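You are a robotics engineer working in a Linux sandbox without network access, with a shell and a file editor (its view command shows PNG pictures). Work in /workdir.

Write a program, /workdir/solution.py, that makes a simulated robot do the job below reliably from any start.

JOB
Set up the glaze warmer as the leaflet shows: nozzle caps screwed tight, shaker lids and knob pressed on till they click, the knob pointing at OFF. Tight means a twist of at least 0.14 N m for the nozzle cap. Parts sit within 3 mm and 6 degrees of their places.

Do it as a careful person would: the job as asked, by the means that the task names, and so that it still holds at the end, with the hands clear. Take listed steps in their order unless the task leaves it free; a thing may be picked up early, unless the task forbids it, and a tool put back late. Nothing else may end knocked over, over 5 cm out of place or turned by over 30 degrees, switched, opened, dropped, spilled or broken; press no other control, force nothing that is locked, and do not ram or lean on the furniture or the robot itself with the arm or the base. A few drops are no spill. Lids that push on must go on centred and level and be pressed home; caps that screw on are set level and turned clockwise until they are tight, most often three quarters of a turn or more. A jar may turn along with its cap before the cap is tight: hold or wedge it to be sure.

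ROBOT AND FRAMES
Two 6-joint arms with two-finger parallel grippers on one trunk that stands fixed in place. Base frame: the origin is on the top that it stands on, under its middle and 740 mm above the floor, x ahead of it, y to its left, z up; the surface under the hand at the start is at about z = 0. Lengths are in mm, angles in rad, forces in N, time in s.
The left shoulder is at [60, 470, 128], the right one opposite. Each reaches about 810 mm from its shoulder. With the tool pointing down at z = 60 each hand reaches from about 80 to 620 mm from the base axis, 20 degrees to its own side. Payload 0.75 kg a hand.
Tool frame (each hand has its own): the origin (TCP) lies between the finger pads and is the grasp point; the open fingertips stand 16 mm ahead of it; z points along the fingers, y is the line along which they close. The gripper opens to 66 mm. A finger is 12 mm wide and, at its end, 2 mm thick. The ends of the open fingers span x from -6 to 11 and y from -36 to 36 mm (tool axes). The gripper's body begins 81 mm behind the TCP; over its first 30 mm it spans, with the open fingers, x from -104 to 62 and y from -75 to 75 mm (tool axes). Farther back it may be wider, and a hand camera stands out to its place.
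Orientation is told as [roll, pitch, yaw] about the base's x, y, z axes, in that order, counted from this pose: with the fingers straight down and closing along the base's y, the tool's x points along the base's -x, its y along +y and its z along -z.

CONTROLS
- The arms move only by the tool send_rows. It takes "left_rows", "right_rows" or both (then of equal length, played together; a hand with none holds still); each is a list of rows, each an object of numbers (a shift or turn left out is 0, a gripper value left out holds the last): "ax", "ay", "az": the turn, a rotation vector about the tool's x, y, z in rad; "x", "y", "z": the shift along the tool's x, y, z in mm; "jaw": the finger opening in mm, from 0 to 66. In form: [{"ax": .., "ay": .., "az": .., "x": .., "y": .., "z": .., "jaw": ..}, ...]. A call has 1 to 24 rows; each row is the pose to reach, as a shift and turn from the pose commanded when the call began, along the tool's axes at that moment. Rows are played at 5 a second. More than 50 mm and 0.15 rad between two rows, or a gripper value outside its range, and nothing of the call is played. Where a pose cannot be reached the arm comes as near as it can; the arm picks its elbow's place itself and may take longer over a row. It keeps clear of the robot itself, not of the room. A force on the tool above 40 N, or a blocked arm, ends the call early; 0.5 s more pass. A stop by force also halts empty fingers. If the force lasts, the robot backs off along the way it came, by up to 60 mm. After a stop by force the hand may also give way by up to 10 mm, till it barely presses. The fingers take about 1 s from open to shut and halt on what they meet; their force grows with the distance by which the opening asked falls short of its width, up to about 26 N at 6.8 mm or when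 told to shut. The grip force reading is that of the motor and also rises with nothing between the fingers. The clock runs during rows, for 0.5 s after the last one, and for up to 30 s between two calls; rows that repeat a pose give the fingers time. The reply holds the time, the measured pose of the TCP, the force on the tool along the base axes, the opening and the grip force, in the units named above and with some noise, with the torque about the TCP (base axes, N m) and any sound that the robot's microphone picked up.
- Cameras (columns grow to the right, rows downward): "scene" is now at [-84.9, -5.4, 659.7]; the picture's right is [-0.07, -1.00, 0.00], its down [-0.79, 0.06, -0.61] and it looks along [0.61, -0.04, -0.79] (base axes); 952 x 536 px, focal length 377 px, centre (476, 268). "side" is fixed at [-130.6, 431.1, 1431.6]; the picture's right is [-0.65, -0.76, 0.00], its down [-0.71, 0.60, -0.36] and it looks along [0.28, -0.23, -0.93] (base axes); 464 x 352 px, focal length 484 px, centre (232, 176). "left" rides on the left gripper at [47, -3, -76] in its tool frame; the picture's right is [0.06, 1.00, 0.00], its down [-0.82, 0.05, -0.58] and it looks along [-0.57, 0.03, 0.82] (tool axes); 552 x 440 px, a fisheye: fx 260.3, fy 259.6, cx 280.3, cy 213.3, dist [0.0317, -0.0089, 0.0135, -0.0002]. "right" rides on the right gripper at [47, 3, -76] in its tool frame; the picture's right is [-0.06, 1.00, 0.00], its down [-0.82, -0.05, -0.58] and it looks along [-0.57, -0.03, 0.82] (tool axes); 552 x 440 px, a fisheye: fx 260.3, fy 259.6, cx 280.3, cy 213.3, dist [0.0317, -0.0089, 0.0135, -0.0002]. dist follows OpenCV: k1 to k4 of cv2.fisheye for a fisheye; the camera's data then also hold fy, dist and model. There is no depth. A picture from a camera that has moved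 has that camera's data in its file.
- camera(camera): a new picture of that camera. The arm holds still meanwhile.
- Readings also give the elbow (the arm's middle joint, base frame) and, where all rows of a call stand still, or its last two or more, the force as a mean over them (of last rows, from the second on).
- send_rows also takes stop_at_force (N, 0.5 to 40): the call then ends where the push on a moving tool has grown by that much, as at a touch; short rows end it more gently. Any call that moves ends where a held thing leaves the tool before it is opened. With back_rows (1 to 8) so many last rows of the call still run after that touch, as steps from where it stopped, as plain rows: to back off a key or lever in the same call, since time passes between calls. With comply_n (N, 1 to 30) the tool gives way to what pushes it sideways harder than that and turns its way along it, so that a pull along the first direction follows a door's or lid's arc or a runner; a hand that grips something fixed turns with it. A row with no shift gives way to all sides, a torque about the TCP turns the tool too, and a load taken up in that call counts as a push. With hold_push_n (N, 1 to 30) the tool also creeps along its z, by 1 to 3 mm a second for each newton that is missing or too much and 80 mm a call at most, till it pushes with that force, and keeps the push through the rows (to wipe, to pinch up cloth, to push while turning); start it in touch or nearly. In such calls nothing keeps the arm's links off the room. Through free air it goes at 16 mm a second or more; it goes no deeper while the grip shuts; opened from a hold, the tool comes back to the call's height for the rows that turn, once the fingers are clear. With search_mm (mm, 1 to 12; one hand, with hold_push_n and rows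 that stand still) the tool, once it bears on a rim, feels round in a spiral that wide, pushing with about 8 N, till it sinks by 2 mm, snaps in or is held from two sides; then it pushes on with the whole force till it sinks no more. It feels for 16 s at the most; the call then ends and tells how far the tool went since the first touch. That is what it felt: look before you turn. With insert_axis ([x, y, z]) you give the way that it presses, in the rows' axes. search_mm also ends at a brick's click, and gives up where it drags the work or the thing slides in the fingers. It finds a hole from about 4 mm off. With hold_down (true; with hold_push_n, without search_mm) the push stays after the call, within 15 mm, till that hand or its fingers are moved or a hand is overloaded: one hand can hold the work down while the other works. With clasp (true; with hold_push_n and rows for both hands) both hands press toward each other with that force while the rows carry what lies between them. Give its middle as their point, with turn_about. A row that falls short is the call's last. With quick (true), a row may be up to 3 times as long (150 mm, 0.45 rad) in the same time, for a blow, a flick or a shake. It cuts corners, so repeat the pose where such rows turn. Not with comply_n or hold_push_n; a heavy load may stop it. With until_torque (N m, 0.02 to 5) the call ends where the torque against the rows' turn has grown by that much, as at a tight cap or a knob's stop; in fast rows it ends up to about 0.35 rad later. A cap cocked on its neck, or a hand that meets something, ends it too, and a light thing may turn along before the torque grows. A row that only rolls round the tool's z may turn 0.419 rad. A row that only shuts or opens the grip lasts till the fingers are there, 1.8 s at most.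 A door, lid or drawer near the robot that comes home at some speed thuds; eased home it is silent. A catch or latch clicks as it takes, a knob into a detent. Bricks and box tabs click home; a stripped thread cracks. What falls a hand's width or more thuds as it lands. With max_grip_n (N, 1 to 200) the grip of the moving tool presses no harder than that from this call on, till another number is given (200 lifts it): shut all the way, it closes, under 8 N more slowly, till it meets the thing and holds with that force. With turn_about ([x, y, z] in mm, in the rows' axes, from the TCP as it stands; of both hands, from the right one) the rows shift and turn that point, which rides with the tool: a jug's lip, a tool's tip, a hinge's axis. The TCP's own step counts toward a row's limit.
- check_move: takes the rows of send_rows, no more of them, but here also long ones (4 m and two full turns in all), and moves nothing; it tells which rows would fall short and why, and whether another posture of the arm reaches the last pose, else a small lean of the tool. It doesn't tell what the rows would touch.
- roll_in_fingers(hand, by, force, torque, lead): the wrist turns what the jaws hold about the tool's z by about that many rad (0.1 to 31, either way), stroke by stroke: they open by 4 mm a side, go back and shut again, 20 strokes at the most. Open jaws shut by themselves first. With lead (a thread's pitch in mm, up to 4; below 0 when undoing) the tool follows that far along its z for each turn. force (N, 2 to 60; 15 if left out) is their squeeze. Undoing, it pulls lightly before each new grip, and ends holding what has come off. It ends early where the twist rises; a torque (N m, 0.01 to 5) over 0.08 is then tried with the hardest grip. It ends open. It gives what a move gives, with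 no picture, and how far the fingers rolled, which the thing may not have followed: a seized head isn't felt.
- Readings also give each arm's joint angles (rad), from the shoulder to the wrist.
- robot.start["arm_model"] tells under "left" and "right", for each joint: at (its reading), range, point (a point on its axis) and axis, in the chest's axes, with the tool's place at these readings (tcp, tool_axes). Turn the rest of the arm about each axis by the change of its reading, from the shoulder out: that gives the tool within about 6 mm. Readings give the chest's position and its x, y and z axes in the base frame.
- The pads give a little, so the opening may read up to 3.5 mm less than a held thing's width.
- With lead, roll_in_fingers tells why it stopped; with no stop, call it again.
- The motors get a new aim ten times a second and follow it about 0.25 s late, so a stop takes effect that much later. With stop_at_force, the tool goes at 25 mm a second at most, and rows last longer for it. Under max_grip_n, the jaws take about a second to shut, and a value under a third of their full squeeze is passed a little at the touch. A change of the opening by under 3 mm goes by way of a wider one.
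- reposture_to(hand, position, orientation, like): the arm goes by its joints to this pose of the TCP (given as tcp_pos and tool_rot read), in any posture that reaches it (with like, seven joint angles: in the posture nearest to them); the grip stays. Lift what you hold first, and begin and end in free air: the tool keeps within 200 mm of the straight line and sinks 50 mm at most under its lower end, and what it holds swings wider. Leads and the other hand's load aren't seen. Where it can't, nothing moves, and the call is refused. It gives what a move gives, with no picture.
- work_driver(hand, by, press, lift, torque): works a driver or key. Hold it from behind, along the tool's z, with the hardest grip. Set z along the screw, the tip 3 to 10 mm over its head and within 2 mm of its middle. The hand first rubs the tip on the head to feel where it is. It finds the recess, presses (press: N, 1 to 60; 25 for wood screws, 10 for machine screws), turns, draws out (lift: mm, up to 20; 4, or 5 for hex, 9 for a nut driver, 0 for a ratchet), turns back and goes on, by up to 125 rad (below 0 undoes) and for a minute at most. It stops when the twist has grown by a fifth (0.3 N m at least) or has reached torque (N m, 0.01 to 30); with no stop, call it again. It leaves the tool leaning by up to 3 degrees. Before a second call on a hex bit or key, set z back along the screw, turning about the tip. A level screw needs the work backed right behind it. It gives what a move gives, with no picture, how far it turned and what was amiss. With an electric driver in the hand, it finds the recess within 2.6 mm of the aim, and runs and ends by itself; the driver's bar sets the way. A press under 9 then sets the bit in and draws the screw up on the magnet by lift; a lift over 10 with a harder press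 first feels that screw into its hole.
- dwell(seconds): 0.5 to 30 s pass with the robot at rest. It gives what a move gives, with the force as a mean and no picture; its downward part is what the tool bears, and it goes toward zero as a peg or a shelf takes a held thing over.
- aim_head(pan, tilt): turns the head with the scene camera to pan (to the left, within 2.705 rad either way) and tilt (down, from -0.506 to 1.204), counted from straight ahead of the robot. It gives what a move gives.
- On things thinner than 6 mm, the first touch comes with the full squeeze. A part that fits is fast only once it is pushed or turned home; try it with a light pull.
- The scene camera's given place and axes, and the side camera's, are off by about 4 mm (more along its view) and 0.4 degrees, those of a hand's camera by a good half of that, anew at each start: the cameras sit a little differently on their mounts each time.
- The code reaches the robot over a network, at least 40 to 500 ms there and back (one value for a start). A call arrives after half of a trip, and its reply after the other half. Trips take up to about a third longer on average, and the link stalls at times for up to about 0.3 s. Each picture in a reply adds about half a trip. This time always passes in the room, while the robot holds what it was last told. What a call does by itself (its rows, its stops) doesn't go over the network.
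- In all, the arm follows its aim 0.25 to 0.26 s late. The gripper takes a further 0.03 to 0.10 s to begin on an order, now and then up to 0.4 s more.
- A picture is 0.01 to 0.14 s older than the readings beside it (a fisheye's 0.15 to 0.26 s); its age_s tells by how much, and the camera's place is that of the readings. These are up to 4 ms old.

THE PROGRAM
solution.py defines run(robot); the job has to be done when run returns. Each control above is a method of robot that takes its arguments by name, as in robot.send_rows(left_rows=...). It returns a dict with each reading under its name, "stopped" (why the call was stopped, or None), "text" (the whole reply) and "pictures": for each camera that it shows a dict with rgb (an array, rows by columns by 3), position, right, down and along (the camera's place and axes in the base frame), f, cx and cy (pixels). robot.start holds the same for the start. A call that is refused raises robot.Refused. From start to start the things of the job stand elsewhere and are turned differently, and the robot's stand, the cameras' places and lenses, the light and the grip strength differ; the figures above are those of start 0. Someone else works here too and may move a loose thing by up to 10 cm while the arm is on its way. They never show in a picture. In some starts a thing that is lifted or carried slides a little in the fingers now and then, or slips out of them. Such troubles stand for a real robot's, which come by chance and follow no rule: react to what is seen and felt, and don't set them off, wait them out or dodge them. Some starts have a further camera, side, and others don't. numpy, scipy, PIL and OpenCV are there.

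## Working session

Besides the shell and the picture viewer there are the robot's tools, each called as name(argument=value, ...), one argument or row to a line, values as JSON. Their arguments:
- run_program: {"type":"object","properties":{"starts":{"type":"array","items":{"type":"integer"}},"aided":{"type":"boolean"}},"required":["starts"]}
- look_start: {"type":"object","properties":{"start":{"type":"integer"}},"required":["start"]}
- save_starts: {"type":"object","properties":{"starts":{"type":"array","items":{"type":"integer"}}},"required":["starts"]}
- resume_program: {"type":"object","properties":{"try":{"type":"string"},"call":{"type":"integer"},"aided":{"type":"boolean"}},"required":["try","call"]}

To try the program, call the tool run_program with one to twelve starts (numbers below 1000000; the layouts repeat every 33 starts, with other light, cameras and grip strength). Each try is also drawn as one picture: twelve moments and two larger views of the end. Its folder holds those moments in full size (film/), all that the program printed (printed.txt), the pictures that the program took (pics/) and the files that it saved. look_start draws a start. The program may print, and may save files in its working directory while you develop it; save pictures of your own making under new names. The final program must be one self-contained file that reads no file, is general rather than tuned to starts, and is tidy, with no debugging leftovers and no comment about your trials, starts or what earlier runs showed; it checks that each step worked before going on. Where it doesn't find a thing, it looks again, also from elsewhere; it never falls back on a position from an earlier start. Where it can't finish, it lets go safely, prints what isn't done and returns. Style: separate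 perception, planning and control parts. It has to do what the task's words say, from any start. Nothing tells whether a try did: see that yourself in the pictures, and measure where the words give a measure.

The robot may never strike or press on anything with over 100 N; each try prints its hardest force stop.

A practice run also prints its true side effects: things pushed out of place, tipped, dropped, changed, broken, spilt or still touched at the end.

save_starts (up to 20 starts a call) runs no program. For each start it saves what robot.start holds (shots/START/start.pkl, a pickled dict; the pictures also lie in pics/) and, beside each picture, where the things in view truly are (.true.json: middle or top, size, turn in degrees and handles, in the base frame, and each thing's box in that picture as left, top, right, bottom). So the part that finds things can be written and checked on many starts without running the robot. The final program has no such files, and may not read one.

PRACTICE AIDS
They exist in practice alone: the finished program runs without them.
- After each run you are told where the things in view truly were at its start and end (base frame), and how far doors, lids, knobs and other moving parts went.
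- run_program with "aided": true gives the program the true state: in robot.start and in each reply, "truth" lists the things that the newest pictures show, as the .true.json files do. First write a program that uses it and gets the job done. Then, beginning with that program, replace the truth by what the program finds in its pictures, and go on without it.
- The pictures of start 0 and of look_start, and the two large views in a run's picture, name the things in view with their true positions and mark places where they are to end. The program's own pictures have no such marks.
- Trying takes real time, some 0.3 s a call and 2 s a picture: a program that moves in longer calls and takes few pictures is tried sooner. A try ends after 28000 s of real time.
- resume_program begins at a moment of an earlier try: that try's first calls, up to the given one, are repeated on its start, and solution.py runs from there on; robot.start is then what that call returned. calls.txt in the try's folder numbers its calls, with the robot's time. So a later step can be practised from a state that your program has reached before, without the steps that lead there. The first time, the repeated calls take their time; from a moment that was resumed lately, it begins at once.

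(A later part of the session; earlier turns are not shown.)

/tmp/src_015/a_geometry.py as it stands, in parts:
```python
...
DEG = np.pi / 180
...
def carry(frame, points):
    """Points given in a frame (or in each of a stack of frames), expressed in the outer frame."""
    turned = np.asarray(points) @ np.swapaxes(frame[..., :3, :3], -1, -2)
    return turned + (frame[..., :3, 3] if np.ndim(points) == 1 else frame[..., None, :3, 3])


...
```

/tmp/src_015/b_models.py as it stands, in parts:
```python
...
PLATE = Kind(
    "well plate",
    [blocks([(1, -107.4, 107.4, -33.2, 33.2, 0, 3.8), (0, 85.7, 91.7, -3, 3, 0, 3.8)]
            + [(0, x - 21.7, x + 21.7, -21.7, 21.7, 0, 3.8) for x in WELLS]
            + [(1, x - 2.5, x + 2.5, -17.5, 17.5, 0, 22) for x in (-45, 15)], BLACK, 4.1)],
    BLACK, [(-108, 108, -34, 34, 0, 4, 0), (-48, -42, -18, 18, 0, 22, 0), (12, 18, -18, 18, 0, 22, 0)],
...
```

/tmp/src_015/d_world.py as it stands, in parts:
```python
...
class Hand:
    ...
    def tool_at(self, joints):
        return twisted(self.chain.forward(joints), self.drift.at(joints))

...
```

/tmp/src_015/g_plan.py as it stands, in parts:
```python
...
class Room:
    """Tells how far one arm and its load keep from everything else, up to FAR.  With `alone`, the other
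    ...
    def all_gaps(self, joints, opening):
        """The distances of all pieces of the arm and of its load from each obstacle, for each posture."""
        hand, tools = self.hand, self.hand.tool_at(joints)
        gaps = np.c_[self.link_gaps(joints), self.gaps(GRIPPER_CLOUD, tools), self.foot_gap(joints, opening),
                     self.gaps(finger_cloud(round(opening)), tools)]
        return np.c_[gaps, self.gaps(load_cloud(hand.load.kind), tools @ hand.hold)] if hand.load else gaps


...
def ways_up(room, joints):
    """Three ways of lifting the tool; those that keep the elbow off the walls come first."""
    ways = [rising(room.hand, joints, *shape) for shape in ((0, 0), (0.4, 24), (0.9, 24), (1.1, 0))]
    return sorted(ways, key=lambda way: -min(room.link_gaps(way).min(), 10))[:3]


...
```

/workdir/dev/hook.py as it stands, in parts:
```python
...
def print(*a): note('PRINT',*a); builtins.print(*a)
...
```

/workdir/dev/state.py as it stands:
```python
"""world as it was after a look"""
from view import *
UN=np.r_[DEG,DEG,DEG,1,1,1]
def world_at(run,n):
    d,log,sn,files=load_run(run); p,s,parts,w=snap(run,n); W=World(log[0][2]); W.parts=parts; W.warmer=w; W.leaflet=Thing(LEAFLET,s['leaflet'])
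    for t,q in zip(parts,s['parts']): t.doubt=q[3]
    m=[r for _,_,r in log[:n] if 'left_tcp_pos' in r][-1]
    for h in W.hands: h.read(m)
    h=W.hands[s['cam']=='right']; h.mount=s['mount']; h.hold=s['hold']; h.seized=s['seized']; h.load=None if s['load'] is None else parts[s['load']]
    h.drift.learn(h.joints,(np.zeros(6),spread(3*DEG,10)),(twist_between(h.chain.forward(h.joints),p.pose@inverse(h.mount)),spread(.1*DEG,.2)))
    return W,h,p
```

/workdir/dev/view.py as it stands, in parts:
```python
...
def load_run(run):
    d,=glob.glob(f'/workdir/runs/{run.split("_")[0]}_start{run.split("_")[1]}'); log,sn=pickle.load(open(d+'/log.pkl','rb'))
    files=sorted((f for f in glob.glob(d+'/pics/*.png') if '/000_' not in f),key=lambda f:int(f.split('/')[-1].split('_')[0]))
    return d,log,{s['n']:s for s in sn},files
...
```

```bash
cd /workdir; grep -n -v -E " found " runs/015_start19/notes.txt | sed -n 30,150p | cut -c1-210
```

```text
30:24 42   mv r 9 dq [-609.1  109.7 -461.1   69.2   16.7  -36.1] miss [-6.6  4.2 -2.9  6.9  5.9 -4.2] lead [  5.5   0.6 -13.0  -2.7   0.6   3.4] -+-++- free F14
47:24 42 PLAN water insert left final cost 0.9 lean 12 12 [519.4 338.8  55.2]
48:24 42  route left gap 25.0 top 370
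49:25 75   mv l 12 dq [  192.6   663.7     8.5   243.6  -484.9 -1016.6] miss [ 2.4 -3.7  5.2 -2.8 -3.4  6.3] lead [ 0.9 -1.0 -5.1  6.9 -1.9 -6.1] ++++-- free F5
50:26 75    look l [-0.0 -0.1 -0.1 -0.9  1.2 -2.1] sd [0.1 0.1 0.2 0.8 0.9 0.3] warmnan wate0.81 well0.84 
51:26 75    pic 10 water insert true [194.0 365.0  55.0] tilt 0 yaw -66.0 est-true [1.2 1.0 0.1] tilt 0.5
52:27 77   mv l 6 dq [  32.0   86.4   87.4    9.4 -180.5   10.8] miss [ -0.7   2.5 -10.1   1.7   3.7   2.2] lead [ 2.1 -5.3  6.2  5.0 -6.5  3.0] ++++-+ free F6
53:28 77    look l [ 0.2  0.1 -0.2 -0.8 -1.3 -0.6] sd [0.1 0.1 0.2 0.7 0.8 0.2] warmnan wate0.81 well0.74 
54:28 77    pic 11 water insert true [194.0 365.0  55.0] tilt 0 yaw -66.0 est-true [0.1 1.3 0.1] tilt 0.5
55:28 77   steer [-0.2  0.1 -0.5 -2.3  2.3 -1.5]
56:29 78   mv l 4 dq [ -6.4  -5.4  14.4   7.3  -5.3 -20.4] miss [-2.3  1.3 -0.7  4.1 -2.0 -4.6] lead [-1.0 -5.5  0.5  1.3 -3.1  0.7] -+++-- free F5
57:29 78   steer [ 0.2  0.1  0.0 -0.8 -0.2  0.2]
58:30 80  gap 3.6 4.0 0.0
59:30 80  route left gap 25.0 top 246
60:31 85   mv l 18 dq [ 796.3  379.0 -992.5  -88.5  558.9  481.9] miss [ 0.5 11.6  3.6 -6.6 -0.6  0.6] lead [  2.0 -61.5  -3.6  -0.4  -3.4  -1.7] +-+--- free F37
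61:32 85    load 0.81 [ 0.6 -0.2 -0.2 -0.3  0.0 -0.3] 0.80 [ 0.6 -0.2 -0.2 -0.2 -0.0 -0.5]
62:32 85    look l [ 0.7  0.0  0.7 -4.2 -7.7 -0.2] sd [0.2 0.2 0.1 0.5 0.9 0.7] warm0.71 
63:32 85    pic 12 water insert true [ 39.0  -4.0 151.0] tilt 2 yaw -89.0 est-true [ 1.1 -1.3  0.6] tilt 1.6
64:32 85   steer [ -4.8 -10.5  -1.0   5.6   1.3   2.6]
65:33 88   mv l 8 dq [  55.3 -221.4  415.7 -130.4 -352.2    4.7] miss [-2.1  1.5  3.4  3.8  1.6  4.7] lead [  4.1 -58.7  -3.4  -7.3  -6.6  -6.4] +-+--- free F28
66:34 88    load 0.83 [ 0.6 -0.4 -0.1 -0.3 -0.2 -0.6] 0.82 [ 0.7 -0.3 -0.1 -0.3 -0.2 -0.8]
67:34 88    look l [-0.5 -0.2 -0.1 -1.9  1.1 -0.8] sd [0.1 0.1 0.1 0.3 0.5 0.4] warm0.80 
68:34 88    pic 13 water insert true [ 35.0   1.0 152.0] tilt 10 yaw -90.0 est-true [ 0.7  0.3 -0.8] tilt 10.3
69:34 88   steer [ 0.5 -0.2 -0.1  2.3 -1.4  2.2]
70:35 90   mv l 4 dq [  0.6  15.7 -33.9  -6.5  23.7  -1.7] miss [-1.7 -2.6 -1.5  2.4  1.5 -4.0] lead [  5.4 -57.0   0.3  -9.0  -8.7  -0.9] +-+--- free F26
71:35 90   steer [ 0.2  0.0  0.1 -0.4 -0.0 -1.9]
72:36 91   mv l 4 dq [ 1.7  2.6  1.5 -2.4 -1.5  4.0] miss [ 3.6 -2.7 -0.3 -2.3  0.9  0.2] lead [  1.1 -55.2  -0.6  -5.7  -8.7  -2.8] +-+--- free F27
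73:36 91   steer [ 0.0  0.2  0.2  1.3  0.7 -1.6]
74:37 92   mv l 4 dq [-3.6  2.7  0.3  2.3 -0.9 -0.2] miss [ 2.9 -0.8  1.1 -5.1 -1.9  0.8] lead [  0.9 -55.8  -1.9  -1.9  -6.2  -3.5] +-+--- free F26
75:37 92   steer [-0.0  0.3  0.1  0.1  0.4 -0.4]
76:37 92   aimed [-0.0  0.3  0.1  0.1  0.4 -0.4]
77:38 96   mv l 16 dq [ -63.3  131.1 -144.9  133.6  146.5  -56.0] miss [ 1.3 -2.4 -1.7 -0.1  0.4  4.3] lead [  1.6 -10.3 -11.1  -5.4   3.3  -2.0] ++--++ touch F26
78:39 96    load 0.86 [ 0.5 -0.7 -0.3 -0.8 -0.2 -1.4] 0.91 [ 1.0 -0.1 -0.7 -0.4 -0.9 -2.8]
79:39 96    look l [-0.1  0.1 -0.0  0.7  0.9 -1.2] sd [0.1 0.0 0.1 0.2 0.3 0.2] warm0.84 shaknan 
80:39 96    pic 14 water insert true [ 41.0   1.0 121.0] tilt 1 yaw -90.0 est-true [0.7 0.3 0.5] tilt 0.6
81:39 96  PECK water insert 0 -14.7 -12.3
82:40 98   mv l 3 dq [  0.1   5.2  41.4   1.0 -41.8  -7.5] miss [ 0.6 -2.0  4.9 -1.3 -5.4  2.3] lead [  1.0 -10.6  -5.8   5.2  -2.1  -5.4] 0++0-- touch F7
83:41 99   mv l 3 dq [ -0.6  10.0  32.0   2.7 -34.6 -10.0] miss [-0.0 -4.6  4.9  0.2 -8.4 -0.9] lead [-1.0 -8.1 -5.9  3.7  0.9 -2.1] 0++0-- touch F5
84:42 101   mv l 4 dq [ -0.1  15.1  27.5   1.5 -30.0  -6.8] miss [-0.9 -2.3 -0.5  0.9 -1.8  0.0] lead [  0.0 -10.5  -0.4   2.5  -5.7  -3.1] 0++0-- touch F6
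85:43 101    load 0.84 [ 0.6 -0.9 -0.4 -0.7 -0.7 -1.5] 0.88 [ 1.1 -0.1 -0.9 -0.3 -1.6 -3.1]
86:43 101    look l [ 0.0 -0.1 -0.3 -0.0  0.1 -0.5] sd [0.1 0.0 0.1 0.1 0.2 0.1] warm0.89 shaknan shak0.94 
87:43 101    pic 15 water insert true [42.0  0.0 77.0] tilt 0 yaw -90.0 est-true [ 0.2 -0.2 -0.2] tilt 0.4
88:45 104   mv l 5 dq [-10.3 -53.5 -85.5  -2.3 137.4   7.0] miss [ 2.6 -6.9 -7.2 -6.7  8.9  2.9] lead [ -3.6 -51.4  -5.7   1.4  -5.1  -0.5] ---0++ free F8
89:46 104    look l [ 0.0 -0.1  0.1 -0.4 -0.1 -0.1] sd [0.0 0.0 0.0 0.1 0.1 0.1] warm0.87 wate0.89 shaknan yell0.86 shak0.94 nozznan shak0.96 nozz0.94 
90:46 104    pic 16 water insert true [42.0  0.0 77.0] tilt 0 yaw -90.0 est-true [ 0.4 -0.3  0.2] tilt 0.5
91:46 104  confirm water insert 0.89 0.90 [ 0.1  0.5  0.0 -0.1 -0.3  0.2] [ 0.2  0.9 -0.0 -0.4 -0.3  0.2]
92:46 104 SEATED water insert
93:46 104 PLAN well plate left final cost 4.7 lean 0 0 [367.3 258.1  31.8]
94:46 104  route left gap 25.0 top 177
95:47 109   mv l 16 dq [-570.6 -516.3  991.3  -77.1 -281.1  997.2] miss [-2.0 -1.5 -3.5 -4.3 -6.2 -5.5] lead [ -1.0 -36.4   3.1  -1.1  -2.7   5.3] --+--+ free F15
96:48 109    look l [-0.6  0.1 -0.8  1.4  3.1 -1.7] sd [0.1 0.1 0.1 0.6 0.5 0.2] warm0.96 well0.88 
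97:48 109    reversed well plate 0.88 0.58
98:48 109    pic 17 well plate true [ 45.0 285.0  31.0] tilt 0 yaw -90.0 est-true [-0.0 -0.1  0.8] tilt 0.2
99:49 112   mv l 6 dq [  11.8  104.2  100.8    1.1 -193.2   13.0] miss [  2.3  -2.1   7.0   2.4 -10.8   0.5] lead [ 0.8  2.2 -4.3  4.0  5.2  2.5] +++0-+ free F7
100:50 112    look l [-0.5  0.2 -0.4  0.7  0.3  0.6] sd [0.1 0.1 0.1 0.6 0.4 0.2] warmnan well0.92 
101:50 112    reversed well plate 0.92 0.68
102:50 112    pic 18 well plate true [ 45.0 285.0  31.0] tilt 0 yaw -90.0 est-true [ 0.1 -0.3  0.9] tilt 0.1
103:50 112   steer [0.7 0.0 0.3 0.5 1.5 0.1]
104:51 113   mv l 4 dq [  1.6   2.8  -5.1 -12.9   8.4  13.5] miss [ 0.1 -0.5  0.3  1.3 -1.8  3.7] lead [ 1.1  2.4 -1.3  5.5 -1.2 -6.2] ++++-- free F7
105:51 113   steer [ 0.1  0.1 -0.3 -0.2  0.4 -0.1]
106:52 115  gap 4.9 5.0 0.0
107:52 115  route left gap 20.8 top 173
108:53 118   mv l 13 dq [  497.5   577.2 -1388.4   -13.7   795.6   515.6] miss [ 0.5 -4.3 16.5 -1.6 -8.4 -0.5] lead [  0.7   1.0 -29.5   0.1  12.3   2.8] ++--++ free F32
109:54 118    load 0.89 [-0.2 -0.3 -0.1 -1.2  0.2 -0.5] 0.90 [-0.3 -0.6 -0.1 -1.2  0.2 -0.5]
110:54 118    look l [-0.3 -1.0  0.4 -4.2 -0.7 -0.9] sd [0.0 0.1 0.0 0.2 0.2 0.1] warm0.90 shaknan nozznan ther0.79 
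111:54 118    pic 19 well plate true [ 42.0  -1.0 153.0] tilt 1 yaw -90.0 est-true [-0.9  0.6  0.9] tilt 1.3
112:54 118   steer [ -0.2 -11.3  -0.4   4.4  -0.1  -9.3]
113:55 121   mv l 8 dq [  62.8 -130.1  270.0 -169.2 -244.1   52.3] miss [ -3.6   5.4 -10.7   7.8  11.3  -0.9] lead [  4.3 -56.3   9.3  -7.9 -13.2   3.7] +-+--+ free F30
114:56 121    load 0.86 [-0.2 -0.4  0.0 -1.2  0.3 -0.5] 0.87 [-0.2 -0.5  0.0 -1.2  0.3 -0.5]
115:56 121    look l [ 0.3 -0.1 -0.3 -0.3 -1.2  2.0] sd [0.0 0.1 0.0 0.1 0.2 0.2] warm0.84 ther0.89 
116:56 121    pic 20 well plate true [ 44.0  -1.0 146.0] tilt 12 yaw -90.0 est-true [-0.8 -0.1  0.3] tilt 12.2
117:56 121   steer [-0.4 -0.4  0.2  0.2  0.7 -1.9]
118:57 123   mv l 4 dq [  0.8 -12.0  29.2  -3.9 -25.1   7.7] miss [ 0.4 -2.8  3.9 -0.2 -5.8 -1.6] lead [  2.0 -48.8  -3.5  -3.0   0.7   5.1] +-+--+ free F22
119:57 123   steer [ 0.2  0.2  0.2  0.0  0.5 -0.6]
120:57 123   aimed [ 0.2  0.2  0.2  0.0  0.5 -0.6]
121:58 127   mv l 14 dq [ -71.1  127.8 -150.8  185.4  140.8  -76.2] miss [ 3.3 -7.4 15.3 -2.8 -9.0  1.8] lead [ -4.3   0.9 -28.3   7.2  13.2  -6.0] -+-++- touch F29
122:59 127    load 0.85 [-0.3 -0.5  0.0 -1.2  0.2 -0.4] 0.84 [-0.3 -0.5  0.0 -1.2  0.3 -0.4]
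123:59 127    look l [ 0.1 -0.0 -0.1  0.2  0.6 -0.5] sd [0.0 0.0 0.0 0.1 0.2 0.1] warm0.89 heatnan ther0.87 
124:59 127    pic 21 well plate true [ 42.0   0.0 117.0] tilt 0 yaw -90.0 est-true [-0.7 -0.1  0.8] tilt 0.5
125:59 127  PECK well plate 0 -13.6 -13.0
126:59 127   steer [-3.3 -6.4 -1.3  1.4 -3.3  3.9]
127:60 129   mv l 7 dq [  24.0 -103.0  182.7  -59.5 -189.2    5.0] miss [-1.3 -0.7 10.6  2.4 -7.1 -4.1] lead [  3.6  -4.9 -10.7  -5.6   4.1   8.6] +++--+ free F8
128:61 129    load 0.85 [-0.3 -0.3  0.0 -1.2  0.2 -0.4] 0.85 [-0.3 -0.3  0.0 -1.3  0.2 -0.4]
129:61 129    look l [ 0.1  0.0 -0.0  0.1 -0.3 -0.0] sd [0.0 0.0 0.0 0.1 0.2 0.1] warm0.86 nozznan ther0.87 
130:61 129    pic 22 well plate true [ 42.0  -2.0 118.0] tilt 7 yaw -92.0 est-true [-0.8 -0.2  0.6] tilt 7.1
131:61 129   steer [-0.2 -0.4  0.2  0.4 -0.6  3.0]
132:62 131   mv l 5 dq [ 2.2 -3.6 -2.9 -4.7  0.8  6.8] miss [ 1.6 -5.2  2.1 -3.9  0.5  2.5] lead [ 1.7 -3.1 -4.8 -1.3 -0.7  5.2] +++--+ free F7
133:62 131   steer [ 0.0  0.3 -0.0  0.3 -0.4 -2.2]
134:63 133   mv l 4 dq [-1.6  5.2 -2.1  3.9 -0.5 -2.5] miss [-1.6 -3.3  3.0  4.1  2.2 -1.0] lead [ 4.1 -2.6 -6.0 -7.3 -3.0  7.4] +++--+ free F7
135:63 133   steer [ 0.0 -0.2 -0.0  0.6 -0.9 -0.8]
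136:64 134   mv l 5 dq [ 1.6  3.3 -3.0 -4.1 -2.2  1.0] miss [  0.3  -3.4 -11.6  -3.3   6.5   0.9] lead [ 2.9 -1.5  8.2 -1.6 -8.7  6.0] +++--+ free F14
137:64 134   steer [ 0.3  0.4 -0.0 -1.2  0.7 -5.7]
138:65 136   mv l 4 dq [-0.3  3.4 11.6  3.3 -6.5 -0.9] miss [ 1.5 -4.3 -4.0 -3.5 -0.3  3.9] lead [ 1.6  2.5  1.9 -0.0 -2.8  2.6] +++--+ free F12
139:65 136   steer [ 0.3  0.4 -0.1 -0.6  0.9 -3.9]
140:66 137   mv l 4 dq [-1.5  4.3  4.0  3.5  0.3 -3.9] miss [ 0.7 -3.1 -4.9 -1.4  3.4  3.3] lead [ 1.7  3.7  3.3 -0.6 -5.8  1.6] +++--+ free F15
141:66 137   steer [ 0.2  0.2 -0.1 -0.3  0.4 -3.4]
142:67 139   mv l 4 dq [-0.7  3.1  4.9  1.4 -3.4 -3.3] miss [ 0.7 -0.7 -3.1  0.2  2.0  6.3] lead [ 1.5  3.3  2.0 -1.6 -5.0 -2.8] +++--+ free F14
143:67 139   aimed [ 0.1  0.0 -0.3 -0.1  0.5 -1.5]
144:68 142   mv l 15 dq [ -29.4  105.7 -111.5   65.5  120.5   -7.6] miss [  2.5   6.0 -14.3   9.9   4.8  -3.4] lead [ -0.7  -3.5   0.8 -11.5  -1.0   5.4] ++--++ touch F24
145:69 142    load 0.44 [ 1.5 -1.3  0.4 -0.5 -1.4 -1.1] 0.86 [  6.2 -21.1  -1.0  -5.4  -1.0  -8.0]
146:69 142    look l [ 0.0 -0.1 -0.0 -0.3  0.1 -0.2] sd [0.0 0.0 0.0 0.1 0.2 0.1] warm0.90 heatnan 
147:69 142    pic 23 well plate true [ 42.0  -3.0 104.0] tilt 22 yaw -90.0 est-true [-1.0  0.3  0.9] tilt 21.7
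148:69 142 PRINT in mount <run_path>.Setback: the well plate has slid in the fingers
149:69 142 PRINT the well plate has slid in the fingers
150:69 142 PLAN well plate left [ 110.0 -140.0    0.0] cost 2.0 lean 1 22 [362.8 -29.7 104.9]
151:69 142  route left gap 10.0 top 162
152:70 151 PRINT stopped in row 8 (left hand): the force on the tool passed its limit at 40 N (the readings are from after the 
153:70 151 PLAN well plate left [ 110.0 -140.0    0.0] cost 2.8 lean 1 22 [362.8 -29.7 104.9]
154:70 151  route left gap 20.5 top 143
155:72 160 PRINT stopped in row 6 (left hand): the force on the tool passed its limit at 40 N (the readings are from after the 
156:72 160  route left gap 19.4 top 136
157:74 169 PRINT stopped in row 5 (left hand): the force on the tool passed its limit at 40 N (the readings are from after the 
158:74 169 PLAN well plate left [ 110.0 -140.0    0.0] cost 3.9 lean 1 22 [362.8 -29.7 104.9]
159:74 169  route left gap 19.3 top 136
160:76 177 PRINT stopped in row 5 (left hand): the force on the tool passed its limit at 40 N (the readings are from after the 
161:76 177 PLAN well plate left [ 110.0 -140.0    0.0] cost 2.9 lean 1 22 [362.8 -29.7 104.9]
162:76 177  route left gap 19.1 top 136
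163:78 185 PRINT stopped in row 5 (left hand): the force on the tool passed its limit at 40 N (the readings are from after the 
164:78 185 PLAN well plate left [ 110.0 -140.0    0.0] cost 6.5 lean 1 22 [362.8 -29.7 104.9]
165:78 185  route left gap 19.2 top 137
166:80 194 PRINT stopped in row 5 (left hand): the force on the tool passed its limit at 40 N (the readings are from after the 
```

View /workdir/runs/015_start19/film.png

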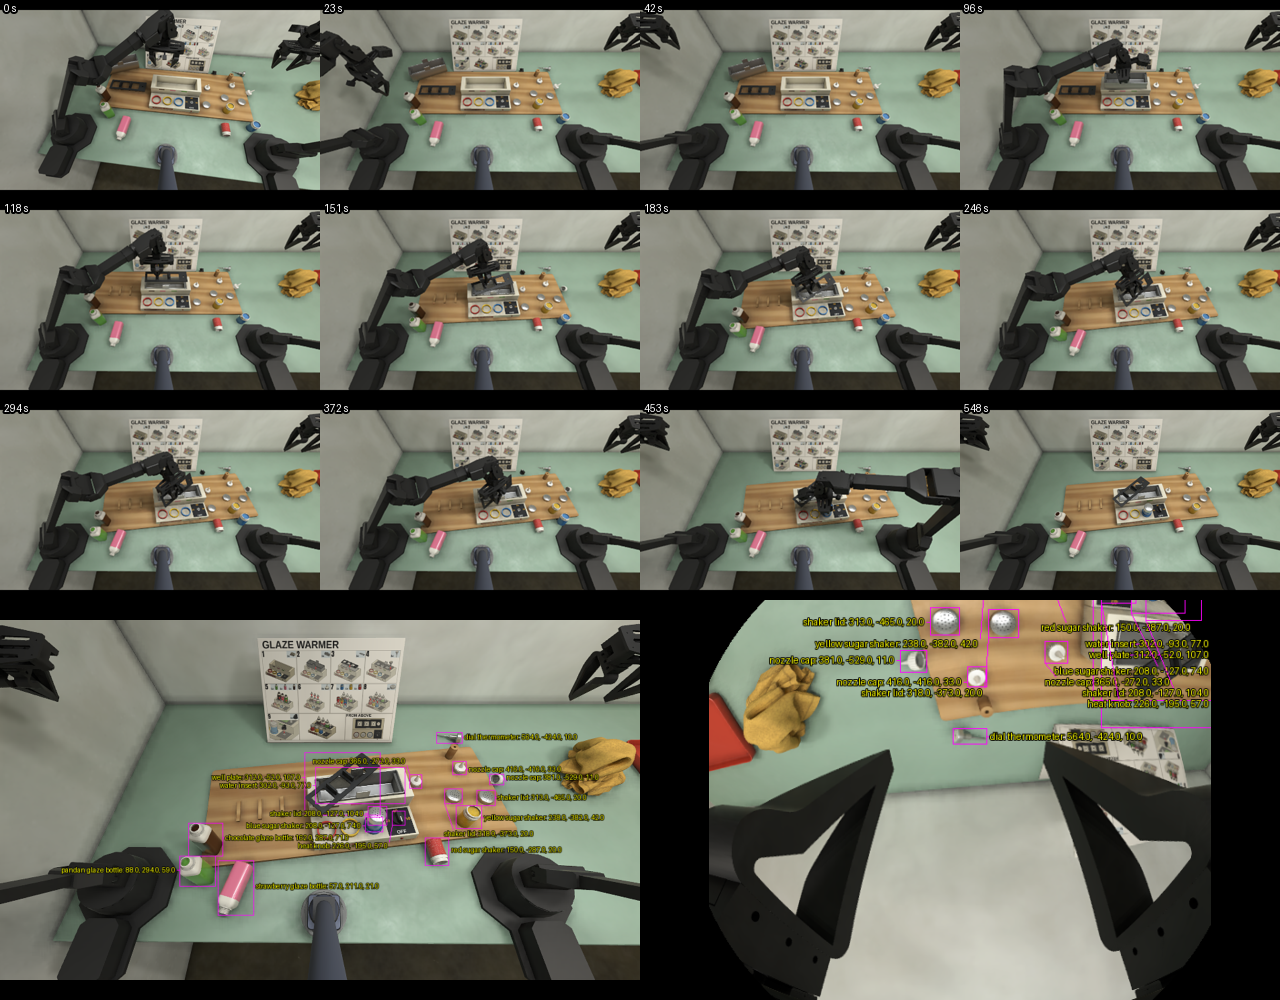

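```bash
cd /workdir; export OMP_NUM_THREADS=1; python3 dev/view.py 015_19 61,69 - 1.5 dr; cat > /tmp/r3.py <<'E'
import sys; sys.path.insert(0,'/workdir/dev')
from state import *
d,log,sn,files=load_run('015_19')
for n in range(60,76):
    nm,a,r=log[n]; print(n,nm,r.get('left_tcp_pos'),r.get('left_tool_rot'),r.get('left_force'),r.get('left_finger_gap'),[(t['name'][:7],t['centre']) for t in r.get('truth',[]) if t['name'] in('well plate','water insert')] if nm=='camera' else '')
print(np.array([list(x.values()) for x in log[70][1]['left_rows']]).round(2))
W,h,p=world_at('015_19',69); R=Room(W,h)
for w in ways_up(R,h.joints)[:1]:
    T=h.tool_at(w); print(np.c_[T[:,:3,3],np.arccos(-T[:,2,2])/DEG,w[:,2],carry(T@h.hold,PLATE.outside)[...,2].min(1),R.all_gaps(w,5).min(1)].round(1)[:12])
E
python3 /tmp/r3.py
```

```text
60 send_rows [368.8, 27.5, 131.3] [-0.089, -0.042, -0.026] [4.3, -4.8, 5.0] 4.9 
61 camera None None None None [('water i', [368.0, -20.0, 77.0]), ('well pl', [367.0, -22.0, 118.0])]
62 send_rows [368.5, 27.4, 136.3] [-0.091, -0.053, -0.021] [3.1, -2.6, 5.9] 4.9 
63 send_rows [368.4, 27.8, 135.0] [-0.092, -0.044, -0.021] [2.8, -3.5, 6.0] 4.9 
64 send_rows [369.9, 26.4, 139.6] [-0.096, -0.056, -0.021] [4.2, -3.8, 12.7] 4.9 
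65 send_rows [369.3, 26.2, 137.8] [-0.096, -0.056, -0.019] [2.5, -3.3, 10.8] 5.0 
66 send_rows [369.0, 26.6, 137.4] [-0.094, -0.052, -0.019] [3.6, -6.6, 12.9] 4.9 
67 send_rows [368.7, 26.5, 135.5] [-0.093, -0.049, -0.016] [3.7, -5.5, 12.3] 5.0 
68 send_rows [368.5, 25.8, 113.6] [-0.049, 0.077, -0.005] [-14.1, 18.8, -1.5] 5.7 
69 camera None None None None [('water i', [368.0, -19.0, 77.0]), ('well pl', [367.0, -23.0, 104.0])]
70 send_rows [329.9, -7.8, 142.9] [-0.031, 0.208, 0.333] [15.9, -26.5, 8.0] 5.2 
71 reposture_to [330.7, -6.9, 143.8] [-0.031, 0.204, 0.33] [3.4, -3.9, 1.4] 5.2 
72 send_rows [308.5, -24.3, 136.3] [-0.031, 0.258, 0.459] [-13.4, 17.2, -8.1] 5.2 
73 reposture_to [309.5, -24.2, 137.2] [-0.033, 0.258, 0.459] [6.9, -12.0, 4.5] 5.2 
74 send_rows [302.7, -30.0, 135.9] [-0.037, 0.28, 0.532] [-1.2, -1.9, -0.4] 5.2 
75 reposture_to [302.2, -29.3, 136.8] [-0.035, 0.278, 0.527] [-12.3, 18.9, -8.4] 5.2 
[[  -0.18   -1.96  -12.92    0.01   -0.01    0.01]
 [   2.44   -3.35  -27.31    0.01    0.01    0.01]
 [  17.34  -13.71  -46.86    0.02    0.03   -0.  ]
 [  50.36  -38.14  -41.06    0.04    0.07   -0.07]
 [  85.88  -58.82  -35.74    0.06    0.12   -0.14]
 [ 122.89  -76.84  -30.93    0.06    0.18   -0.21]
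 [ 161.17  -92.12  -26.65    0.05    0.23   -0.28]
 [ 200.52 -104.57  -22.89    0.03    0.29   -0.35]
 [ 240.7  -114.15  -19.68    0.      0.34   -0.43]
 [ 277.52 -118.39   -9.64   -0.05    0.39   -0.5 ]
 [ 275.35 -118.01    4.94    0.01    0.39   -0.48]
 [ 273.81 -117.75   36.14   -0.02    0.39   -0.49]
 [ 272.49 -115.45   67.34   -0.04    0.39   -0.5 ]
 [ 271.53 -114.82   85.28   -0.04    0.39   -0.5 ]
 [ 270.92 -114.49   93.82   -0.04    0.39   -0.5 ]
 [ 270.92 -114.49   93.82   -0.04    0.39   -0.5 ]]
[[365.5  15.2 111.2   1.    0.9  69.9 -20. ]
 [365.5  15.2 123.2   1.    0.8  81.9 -10.1]
 [365.5  15.2 135.2   1.    0.8  93.9   1.9]
 [365.5  15.2 147.2   1.    0.7 105.9   5.5]
 [365.5  15.2 159.2   1.    0.7 117.9  10. ]
 [365.5  15.2 171.2   1.    0.6 129.9  21. ]
 [365.5  15.2 183.2   1.    0.5 141.9  25. ]
 [365.3  15.5 195.2   2.4   0.5 151.9  25. ]
 [365.1  15.8 207.3   4.    0.5 162.1  25. ]
 [364.9  16.1 219.3   6.    0.5 172.   25. ]
 [364.8  16.3 231.3   7.1   0.5 182.8  25. ]
 [364.5  16.7 243.3   9.6   0.5 192.2  25. ]]
```

View /workdir/v/a.png

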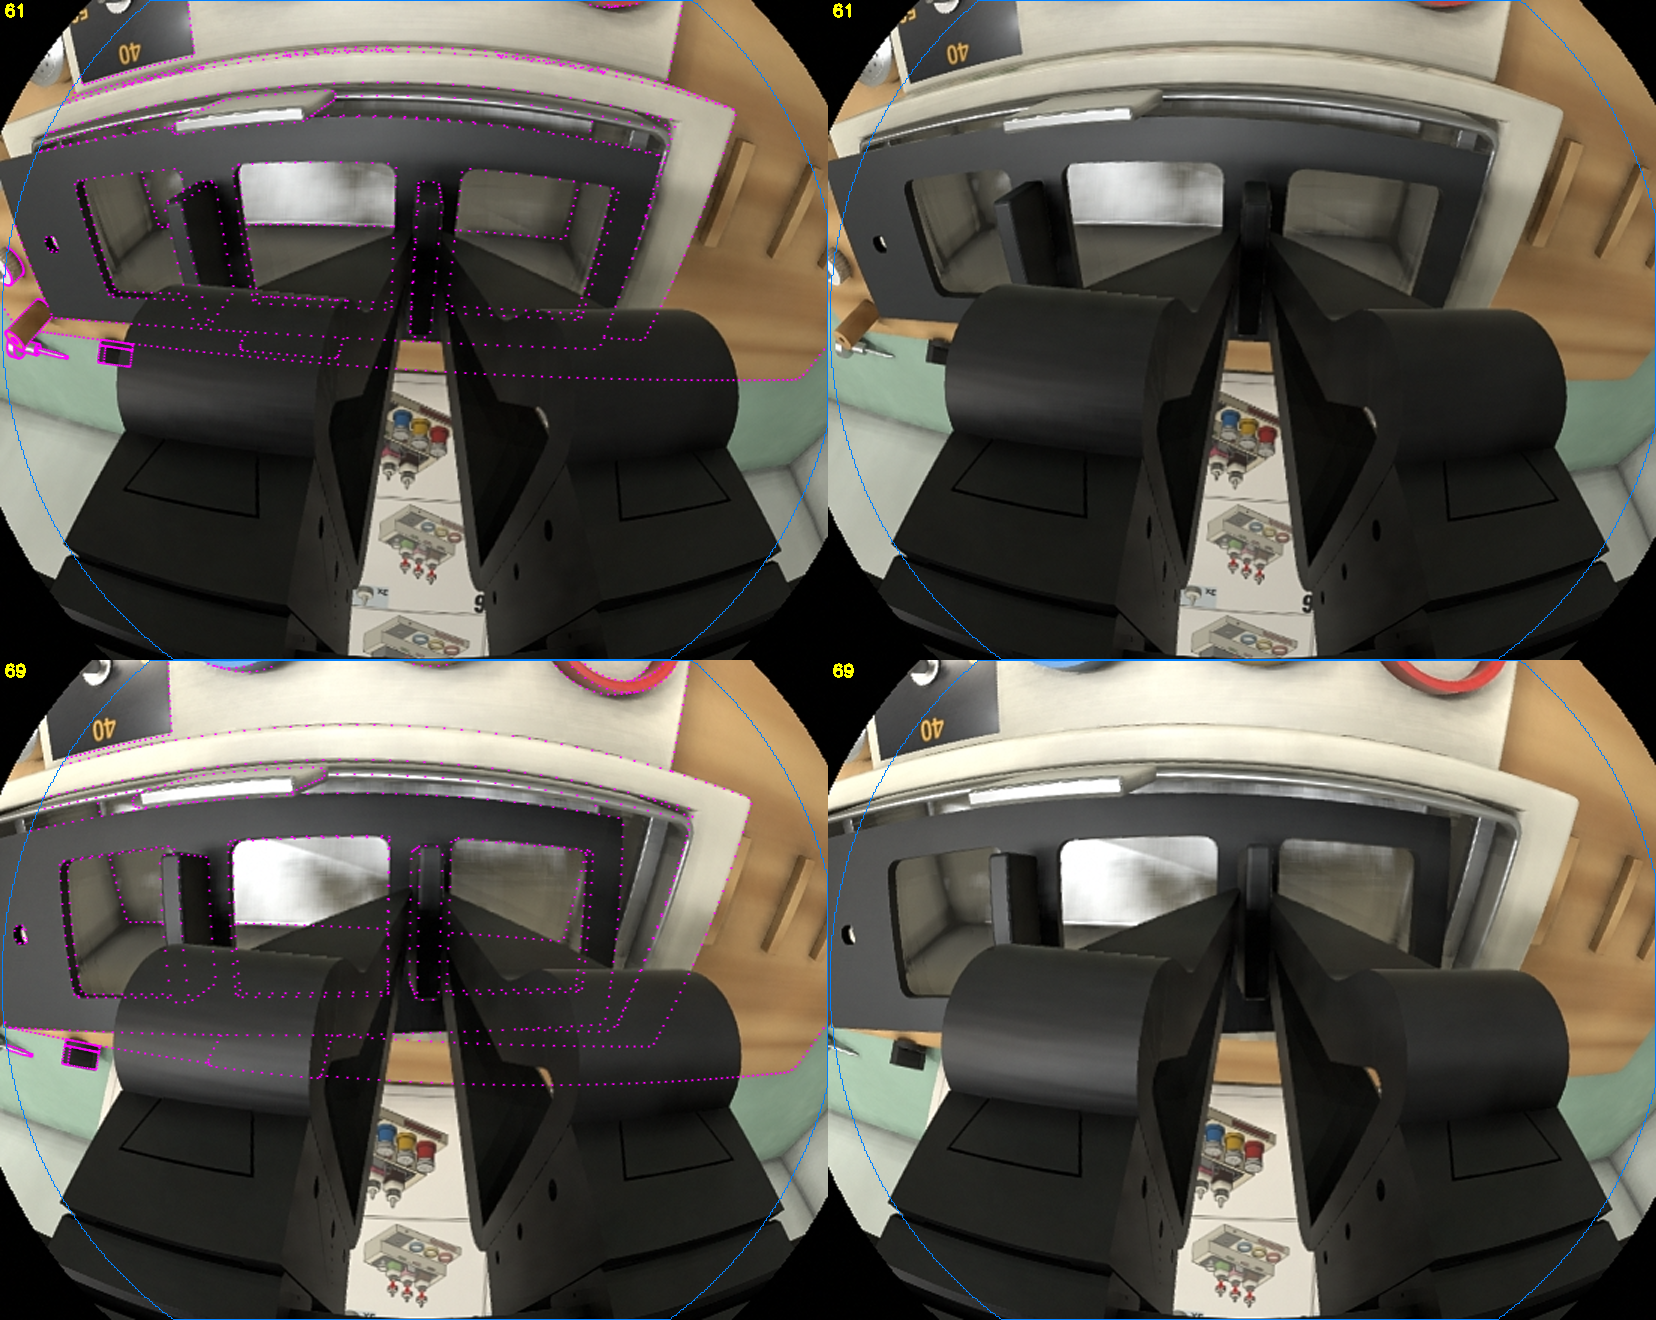

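```bash
cd /workdir; export OMP_NUM_THREADS=1; awk '/PLAN thermometer/{f=1} /PLAN chocolate/{if(f&&!g){g=1;f=0}} f' runs/015_start32/notes.txt | grep -E "PLAN|PECK|confirm|SEATED|PRINT|MISSED" | cut -c1-200 | head; echo ....; n=$(grep -n "PRINT the thermometer doesn" runs/015_start32/notes.txt | head -1 | cut -d: -f1); sed -n "$((n-12)),\$p" runs/015_start32/notes.txt | grep -v -E " mv |steer|route" | cut -c1-215 | head -90
```

```text
103 191 PLAN thermometer right final cost 16.9 lean 33 60 [455.4 -76.8  21.3]
121 255  PECK thermometer 0 -8.1 -8.0
127 262  confirm thermometer 0.86 0.89 [-0.2  0.0 -0.5  0.7  0.5  0.5] [-0.4 -0.2  0.0  2.0 -0.8  0.9]
127 262 SEATED thermometer
706 1236 PLAN thermometer right final cost 0.9 lean 27 15 [363.5 -64.5  86.5]
722 1267  PECK thermometer 0 -11.0 -10.9
728 1274  confirm thermometer 0.77 0.94 [ 0.4  0.1  3.4  0.5 -1.6 -0.3] [-3.0  0.2  0.0  0.8 -4.3 -3.6]
728 1274 NOT SEATED thermometer
728 1274 PRINT the thermometer doesn't sit in its place
730 1278  confirm thermometer 0.74 0.90 [ 0.4  0.0 -6.9 -0.7 -1.8 -0.4] [-6.0 -2.1 -0.0  3.5 -7.2 -4.9]
....
722 1267    pic 201 thermometer true [ 40.0 -91.0 121.0] tilt 0 yaw -121.0 est-true [ 0.1  0.3 -0.1] tilt 0.4
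722 1267  PECK thermometer 0 -11.0 -10.9
725 1271    load 0.93 [ 1.1  0.1 -0.0  0.3 -1.3 -0.7] 0.91 [ 1.6  0.4 -0.6  0.8 -2.1 -1.1]
725 1271    look r [ 0.0 -0.1  0.0  0.5  0.5  0.5] sd [0.0 0.0 0.0 0.1 0.1 0.1] warm0.90 well0.90 nozz0.59 pand0.82 heat0.81 nozz0.61 shak0.65 blue0.83 
725 1271    pic 202 thermometer true [ 40.0 -91.0  86.0] tilt 0 yaw -120.0 est-true [-0.8 -1.5  2.4] tilt 2.9
728 1274    look r [-0.0  0.0 -0.1 -0.1 -0.0 -0.9] sd [0.0 0.0 0.0 0.1 0.1 0.1] warm0.94 ther0.77 nozz0.66 pand0.93 nozz0.65 shak0.75 heat0.81 well0.71 
728 1274    pic 203 thermometer true [ 40.0 -91.0  87.0] tilt 0 yaw -120.0 est-true [-0.5 -1.3  3.0] tilt 0.5
728 1274  confirm thermometer 0.77 0.94 [ 0.4  0.1  3.4  0.5 -1.6 -0.3] [-3.0  0.2  0.0  0.8 -4.3 -3.6]
728 1274 NOT SEATED thermometer
728 1274 PRINT the thermometer doesn't sit in its place
730 1278    look r [-0.1  0.0 -0.1 -0.1  0.1  0.4] sd [0.0 0.0 0.0 0.1 0.2 0.1] warm0.89 ther0.74 nozz0.78 pand0.84 nozz0.80 shak0.70 heat0.80 well0.83 
730 1278    pic 204 thermometer true [ 40.0 -91.0  87.0] tilt 0 yaw -120.0 est-true [-1.4 -1.5  3.2] tilt 0.4
730 1278  confirm thermometer 0.74 0.90 [ 0.4  0.0 -6.9 -0.7 -1.8 -0.4] [-6.0 -2.1 -0.0  3.5 -7.2 -4.9]
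730 1278 NOT SEATED thermometer
730 1278 PLAN thermometer right final cost 0.3 lean 9 15 [365.4 -63.5  85.5]
732 1282    look r [ 0.0 -0.0  0.0  0.0  0.0  0.2] sd [0.0 0.0 0.0 0.1 0.1 0.1] warm0.93 ther0.87 nozz0.61 nozz0.59 pand0.90 well0.83 heat0.83 stra0.90 
732 1282    pic 205 thermometer true [ 40.0 -91.0  87.0] tilt 0 yaw -120.0 est-true [ 1.7 -2.1 -2.0] tilt 5.8
734 1285    look r [ 0.0  0.0  0.0 -0.0 -0.3 -0.3] sd [0.0 0.0 0.0 0.1 0.1 0.1] warm0.93 ther0.88 nozz0.70 pand0.87 nozz0.75 heat0.82 well0.84 stranan 
734 1285    pic 206 thermometer true [ 40.0 -91.0  87.0] tilt 0 yaw -120.0 est-true [ 1.9 -3.5  1.2] tilt 6.7
736 1289  gap 31.3 33.0 0.0
737 1289    load 0.87 [ 0.3 -0.4 -0.0 -0.1 -0.2 -1.7] 0.89 [-0.4  0.4 -0.7  1.2  0.3 -2.8]
737 1289    look r [-0.0  0.1  0.1 -0.1  0.2 -0.1] sd [0.0 0.0 0.0 0.1 0.1 0.1] warm0.93 well0.87 nozz0.69 pand0.91 nozz0.70 heat0.80 stranan nozz0.78 
737 1289    pic 207 thermometer true [ 40.0 -91.0  86.0] tilt 0 yaw -120.0 est-true [ 1.6 -3.6  2.7] tilt 6.3
739 1291    load 0.85 [ 0.8 -0.6 -0.0 -0.4 -0.9 -1.6] 0.85 [ 0.2 -0.1 -0.0  0.5 -0.1 -2.4]
739 1291    look r [-0.1 -0.0  0.0  0.2  0.1  0.3] sd [0.0 0.0 0.0 0.1 0.1 0.1] warm0.91 well0.88 nozz0.73 pand0.90 nozz0.71 heat0.81 stranan nozz0.72 
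739 1291    pic 208 thermometer true [ 40.0 -90.0  88.0] tilt 6 yaw -120.0 est-true [ 1.8 -3.3  1.7] tilt 0.5
742 1295    look r [ 0.1  0.0  0.0  0.2 -0.0  0.4] sd [0.0 0.0 0.0 0.1 0.1 0.1] warm0.92 ther0.67 nozz0.59 pand0.95 nozz0.65 well0.87 heat0.81 stra0.90 
742 1295    pic 209 thermometer true [ 40.0 -90.0  87.0] tilt 0 yaw -120.0 est-true [ 0.2 -2.5  5.1] tilt 0.5
742 1295  confirm thermometer 0.67 0.94 [ 0.2  0.4 -6.7  0.9 -1.4 -0.4] [-2.4  0.2  0.0  0.8 -2.1 -5.3]
742 1295 NOT SEATED thermometer
742 1295 PRINT the thermometer doesn't sit in its place
744 1299    look r [ 0.0  0.1  0.0  0.4 -0.2  0.2] sd [0.0 0.0 0.0 0.1 0.2 0.1] warm0.88 ther0.65 nozz0.78 pand0.85 nozz0.81 shak0.69 heat0.79 well0.79 
744 1299    pic 210 thermometer true [ 40.0 -90.0  87.0] tilt 0 yaw -120.0 est-true [-1.5 -1.9  5.5] tilt 0.6
744 1299  confirm thermometer 0.65 0.92 [ 0.4 -0.4 -1.1 -0.6 -0.7 -0.2] [-1.4 -0.0  0.0  0.9 -0.1 -7.3]
744 1299 NOT SEATED thermometer
744 1299 PLAN thermometer right final cost 0.7 lean 14 15 [364.2 -60.1  85.3]
746 1304    look r [ 0.0  0.0  0.1 -0.0 -0.1  0.2] sd [0.0 0.0 0.0 0.1 0.1 0.1] warm0.94 ther0.94 nozz0.68 pand0.90 nozz0.66 shak0.73 heat0.82 well0.75 
746 1304    pic 211 thermometer true [ 40.0 -90.0  87.0] tilt 0 yaw -120.0 est-true [-0.2 -0.6 -1.2] tilt 1.9
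748 1307    look r [ 0.0  0.0 -0.1 -0.2 -0.5 -0.6] sd [0.0 0.0 0.0 0.1 0.1 0.1] warm0.91 ther0.92 nozz0.60 pand0.90 heat0.80 nozz0.64 well0.68 blue0.85 
748 1307    pic 212 thermometer true [ 40.0 -90.0  87.0] tilt 0 yaw -120.0 est-true [-0.4 -1.9  0.6] tilt 2.7
750 1310  gap 31.5 33.0 0.0
751 1310    load 0.94 [ 0.5  0.3 -0.0  0.1 -0.5 -0.5] 0.89 [ 2.4  3.1 -0.1  3.9 -2.7 -2.8]
751 1310    look r [-0.0  0.0  0.0  0.3 -0.0 -0.2] sd [0.0 0.0 0.0 0.1 0.1 0.1] warm0.91 well0.83 nozz0.61 pand0.84 heat0.81 nozz0.61 shak0.62 blue0.85 
751 1310    pic 213 thermometer true [ 40.0 -90.0  86.0] tilt 0 yaw -120.0 est-true [-0.8 -1.9  1.7] tilt 2.9
753 1313    load 0.93 [-0.1  0.4  0.0  0.1  0.2 -0.6] 0.88 [ 2.0  2.3 -0.1  2.8 -2.2 -2.2]
753 1313    look r [-0.0  0.1  0.0 -0.1  0.3  0.1] sd [0.0 0.0 0.0 0.1 0.1 0.1] warm0.91 well0.91 nozz0.60 pand0.85 heat0.81 nozz0.62 shak0.61 blue0.83 
753 1313    pic 214 thermometer true [ 40.0 -90.0  87.0] tilt 3 yaw -120.0 est-true [-1.2 -1.6  1.5] tilt 0.9
756 1317    look r [ 0.1 -0.0 -0.1 -0.1 -0.1 -0.2] sd [0.0 0.0 0.0 0.1 0.1 0.1] warm0.93 ther0.75 nozz0.68 pand0.91 nozz0.71 heat0.83 shak0.71 well0.78 
756 1317    pic 215 thermometer true [ 40.0 -90.0  87.0] tilt 0 yaw -120.0 est-true [-0.9 -2.1  3.4] tilt 0.2
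756 1317  confirm thermometer 0.75 0.90 [ 0.1  0.2  5.9  0.1 -1.7 -0.4] [-6.3 -2.7  0.0  4.0 -7.4 -3.5]
756 1317 NOT SEATED thermometer
756 1317 PRINT the thermometer doesn't sit in its place
758 1320    look r [ 0.0 -0.0  0.0 -0.1  0.0 -0.3] sd [0.0 0.0 0.0 0.1 0.2 0.1] warm0.88 ther0.76 nozz0.80 pand0.87 nozz0.82 shak0.70 heat0.78 well0.83 
758 1320    pic 216 thermometer true [ 40.0 -90.0  87.0] tilt 0 yaw -120.0 est-true [-1.6 -1.7  3.6] tilt 0.2
758 1320  confirm thermometer 0.76 0.90 [ 0.1 -0.2 -2.3 -0.9 -1.2 -0.4] [-6.9 -2.3 -0.0  3.1 -7.8 -4.3]
758 1320 NOT SEATED thermometer
758 1320 PLAN thermometer right final cost 0.4 lean 9 15 [364.9 -63.5  86.4]
760 1324    look r [ 0.1 -0.0  0.0 -0.1 -0.2 -0.1] sd [0.0 0.0 0.0 0.1 0.1 0.1] warm0.93 ther0.89 nozz0.64 nozz0.62 pand0.93 shak0.72 heat0.80 well0.70 
760 1324    pic 217 thermometer true [ 40.0 -90.0  87.0] tilt 0 yaw -120.0 est-true [ 1.4 -3.9 -0.9] tilt 8.1
762 1326    look r [ 0.1 -0.0 -0.0 -0.2 -0.1  0.2] sd [0.0 0.0 0.0 0.1 0.1 0.1] warm0.93 ther0.85 nozz0.68 pand0.87 nozz0.79 heat0.82 well0.74 stra0.82 
762 1326    pic 218 thermometer true [ 40.0 -90.0  87.0] tilt 0 yaw -120.0 est-true [ 0.9 -4.7  1.2] tilt 8.0
764 1330  gap 31.5 33.0 0.0
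766 1336    load 0.63 [-0.1 -0.3 -0.0 -1.0  0.0 -1.3] 0.85 [-4.8 -6.1 -0.7 -8.4  5.4  1.0]
766 1336    look r [-0.1  0.1 -0.1  0.0 -0.0 -0.5] sd [0.0 0.0 0.0 0.2 0.1 0.1] warm0.92 well0.30 nozz0.60 pand0.24 shak0.77 heat0.83 stra0.88 blue0.69 
766 1336    look r [-0.1  0.0 -0.1  0.0  0.0 -0.5] sd [0.0 0.0 0.0 0.2 0.1 0.1] warm0.92 nozz0.60 shak0.77 heat0.83 stra0.88 blue0.69 
766 1336    pic 219 thermometer true [ 42.0 -89.0 158.0] tilt 7 yaw -110.0 est-true [-0.5  0.4 -0.2] tilt 7.1
766 1336 PRINT in mount <run_path>.Setback: the well plate isn't seen in its place
766 1336 PRINT the well plate isn't seen in its place
767 1340 PRINT stopped in row 6 (right hand): the held thing left the tool; the commanded pose is now the measured one
772 1349    look l [ 0.1 -0.1  0.1  0.8 -2.0 -1.2] sd [0.0 0.0 0.0 0.1 0.2 0.2] warm0.88 well0.84 nozz0.82 nozz0.87 shak0.82 choc0.83 yellnan nozz0.86 
772 1349    pic 220 well plate true [42.0  0.0 97.0] tilt 0 yaw -91.0 est-true [-0.1 -0.1  0.4] tilt 0.2
772 1349  confirm well plate 0.84 0.83 [ 0.2  0.0 -0.2 -0.1 -1.1  0.4] [ 3.5 -4.1  0.6 -0.2  0.0  3.8]
772 1349 SEATED well plate
777 1359    look l [ 0.1 -0.3  0.1 -0.7 -0.1 -0.5] sd [0.0 0.0 0.0 0.2 0.1 0.1] warm0.90 shak0.84 nozz0.75 shak0.74 yellnan blue0.60 stra0.92 well0.85 
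780 1367    look r [-0.0 -0.0  0.1  0.5  0.0 -0.3] sd [0.0 0.0 0.0 0.2 0.2 0.2] warm0.86 heat0.82 nozz0.75 shak0.65 blue0.74 pand0.88 nozz0.77 shak0.75 
781 1372 PLAN thermometer right [ 296.6 -306.6   13.2] cost 33.8 lean 48 53 [299.1 -36.2  85.2]
784 1408    look r [-0.1 -0.1 -0.1  2.6 -0.2  0.7] sd [0.0 0.1 0.0 0.2 0.1 0.1] warm0.92 ther0.73 shak0.70 heat0.87 blue0.62 pand0.88 nozz0.71 shak0.79 
784 1408    pic 224 thermometer true [-25.0 -67.0  86.0] tilt 156 yaw -41.0 est-true [ 0.5  1.0 -0.6] tilt 155.7
786 1411    look r [ 0.1  0.1 -0.1  0.4 -0.1  1.7] sd [0.0 0.0 0.0 0.1 0.1 0.1] warm0.86 ther0.66 shak0.77 bluenan pand0.89 well0.79 shak0.86 stra0.89 
786 1411    pic 225 thermometer true [-25.0 -67.0  86.0] tilt 156 yaw -41.0 est-true [ 0.4  0.5 -0.4] tilt 155.6
788 1414  gap 12.0 14.0 0.0
791 1428    load 0.66 [ 0.1 -0.4  0.0  1.1  0.0 -0.1] 0.72 [ 0.6  0.5  0.0  1.5  0.3 -2.3]
791 1428    look r [ -0.4   0.7  -0.1   1.0 -15.0  -2.0] sd [0.1 0.1 0.3 1.7 0.8 0.7] warm0.79 heatnan pandnan bluenan wellnan stranan yellnan chocnan 
791 1428    pic 226 thermometer true [ -50.0 -311.0   39.0] tilt 77 yaw -143.0 est-true [  0.4 -16.5   0.7] tilt 77.7
797 1435    look r [ 0.4 -0.6 -0.3 -1.4  8.5  0.1] sd [0.1 0.1 0.1 0.6 0.6 0.3] warm0.88 ther0.85 pandnan stranan chocnan 
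797 1435    pic 227 thermometer true [ -49.0 -291.0   22.0] tilt 77 yaw -142.0 est-true [-0.8 -3.6  0.0] tilt 77.2
797 1435 PLAN thermometer right final cost 4.3 lean 39 38 [ 273.8 -264.4   22.0]
799 1442    look r [-0.5 -0.1 -0.1 -1.4 -0.8 -1.5] sd [0.1 0.1 0.0 0.2 0.5 0.4] warm0.95 ther0.80 
799 1442    pic 228 thermometer true [ -49.0 -291.0   22.0] tilt 77 yaw -142.0 est-true [ 0.1 -0.2 -0.1] tilt 77.3
801 1444    look r [ 0.5  0.3 -0.1 -0.4 -1.1  0.8] sd [0.2 0.2 0.0 0.4 0.9 0.2] warm0.98 ther0.77 
```

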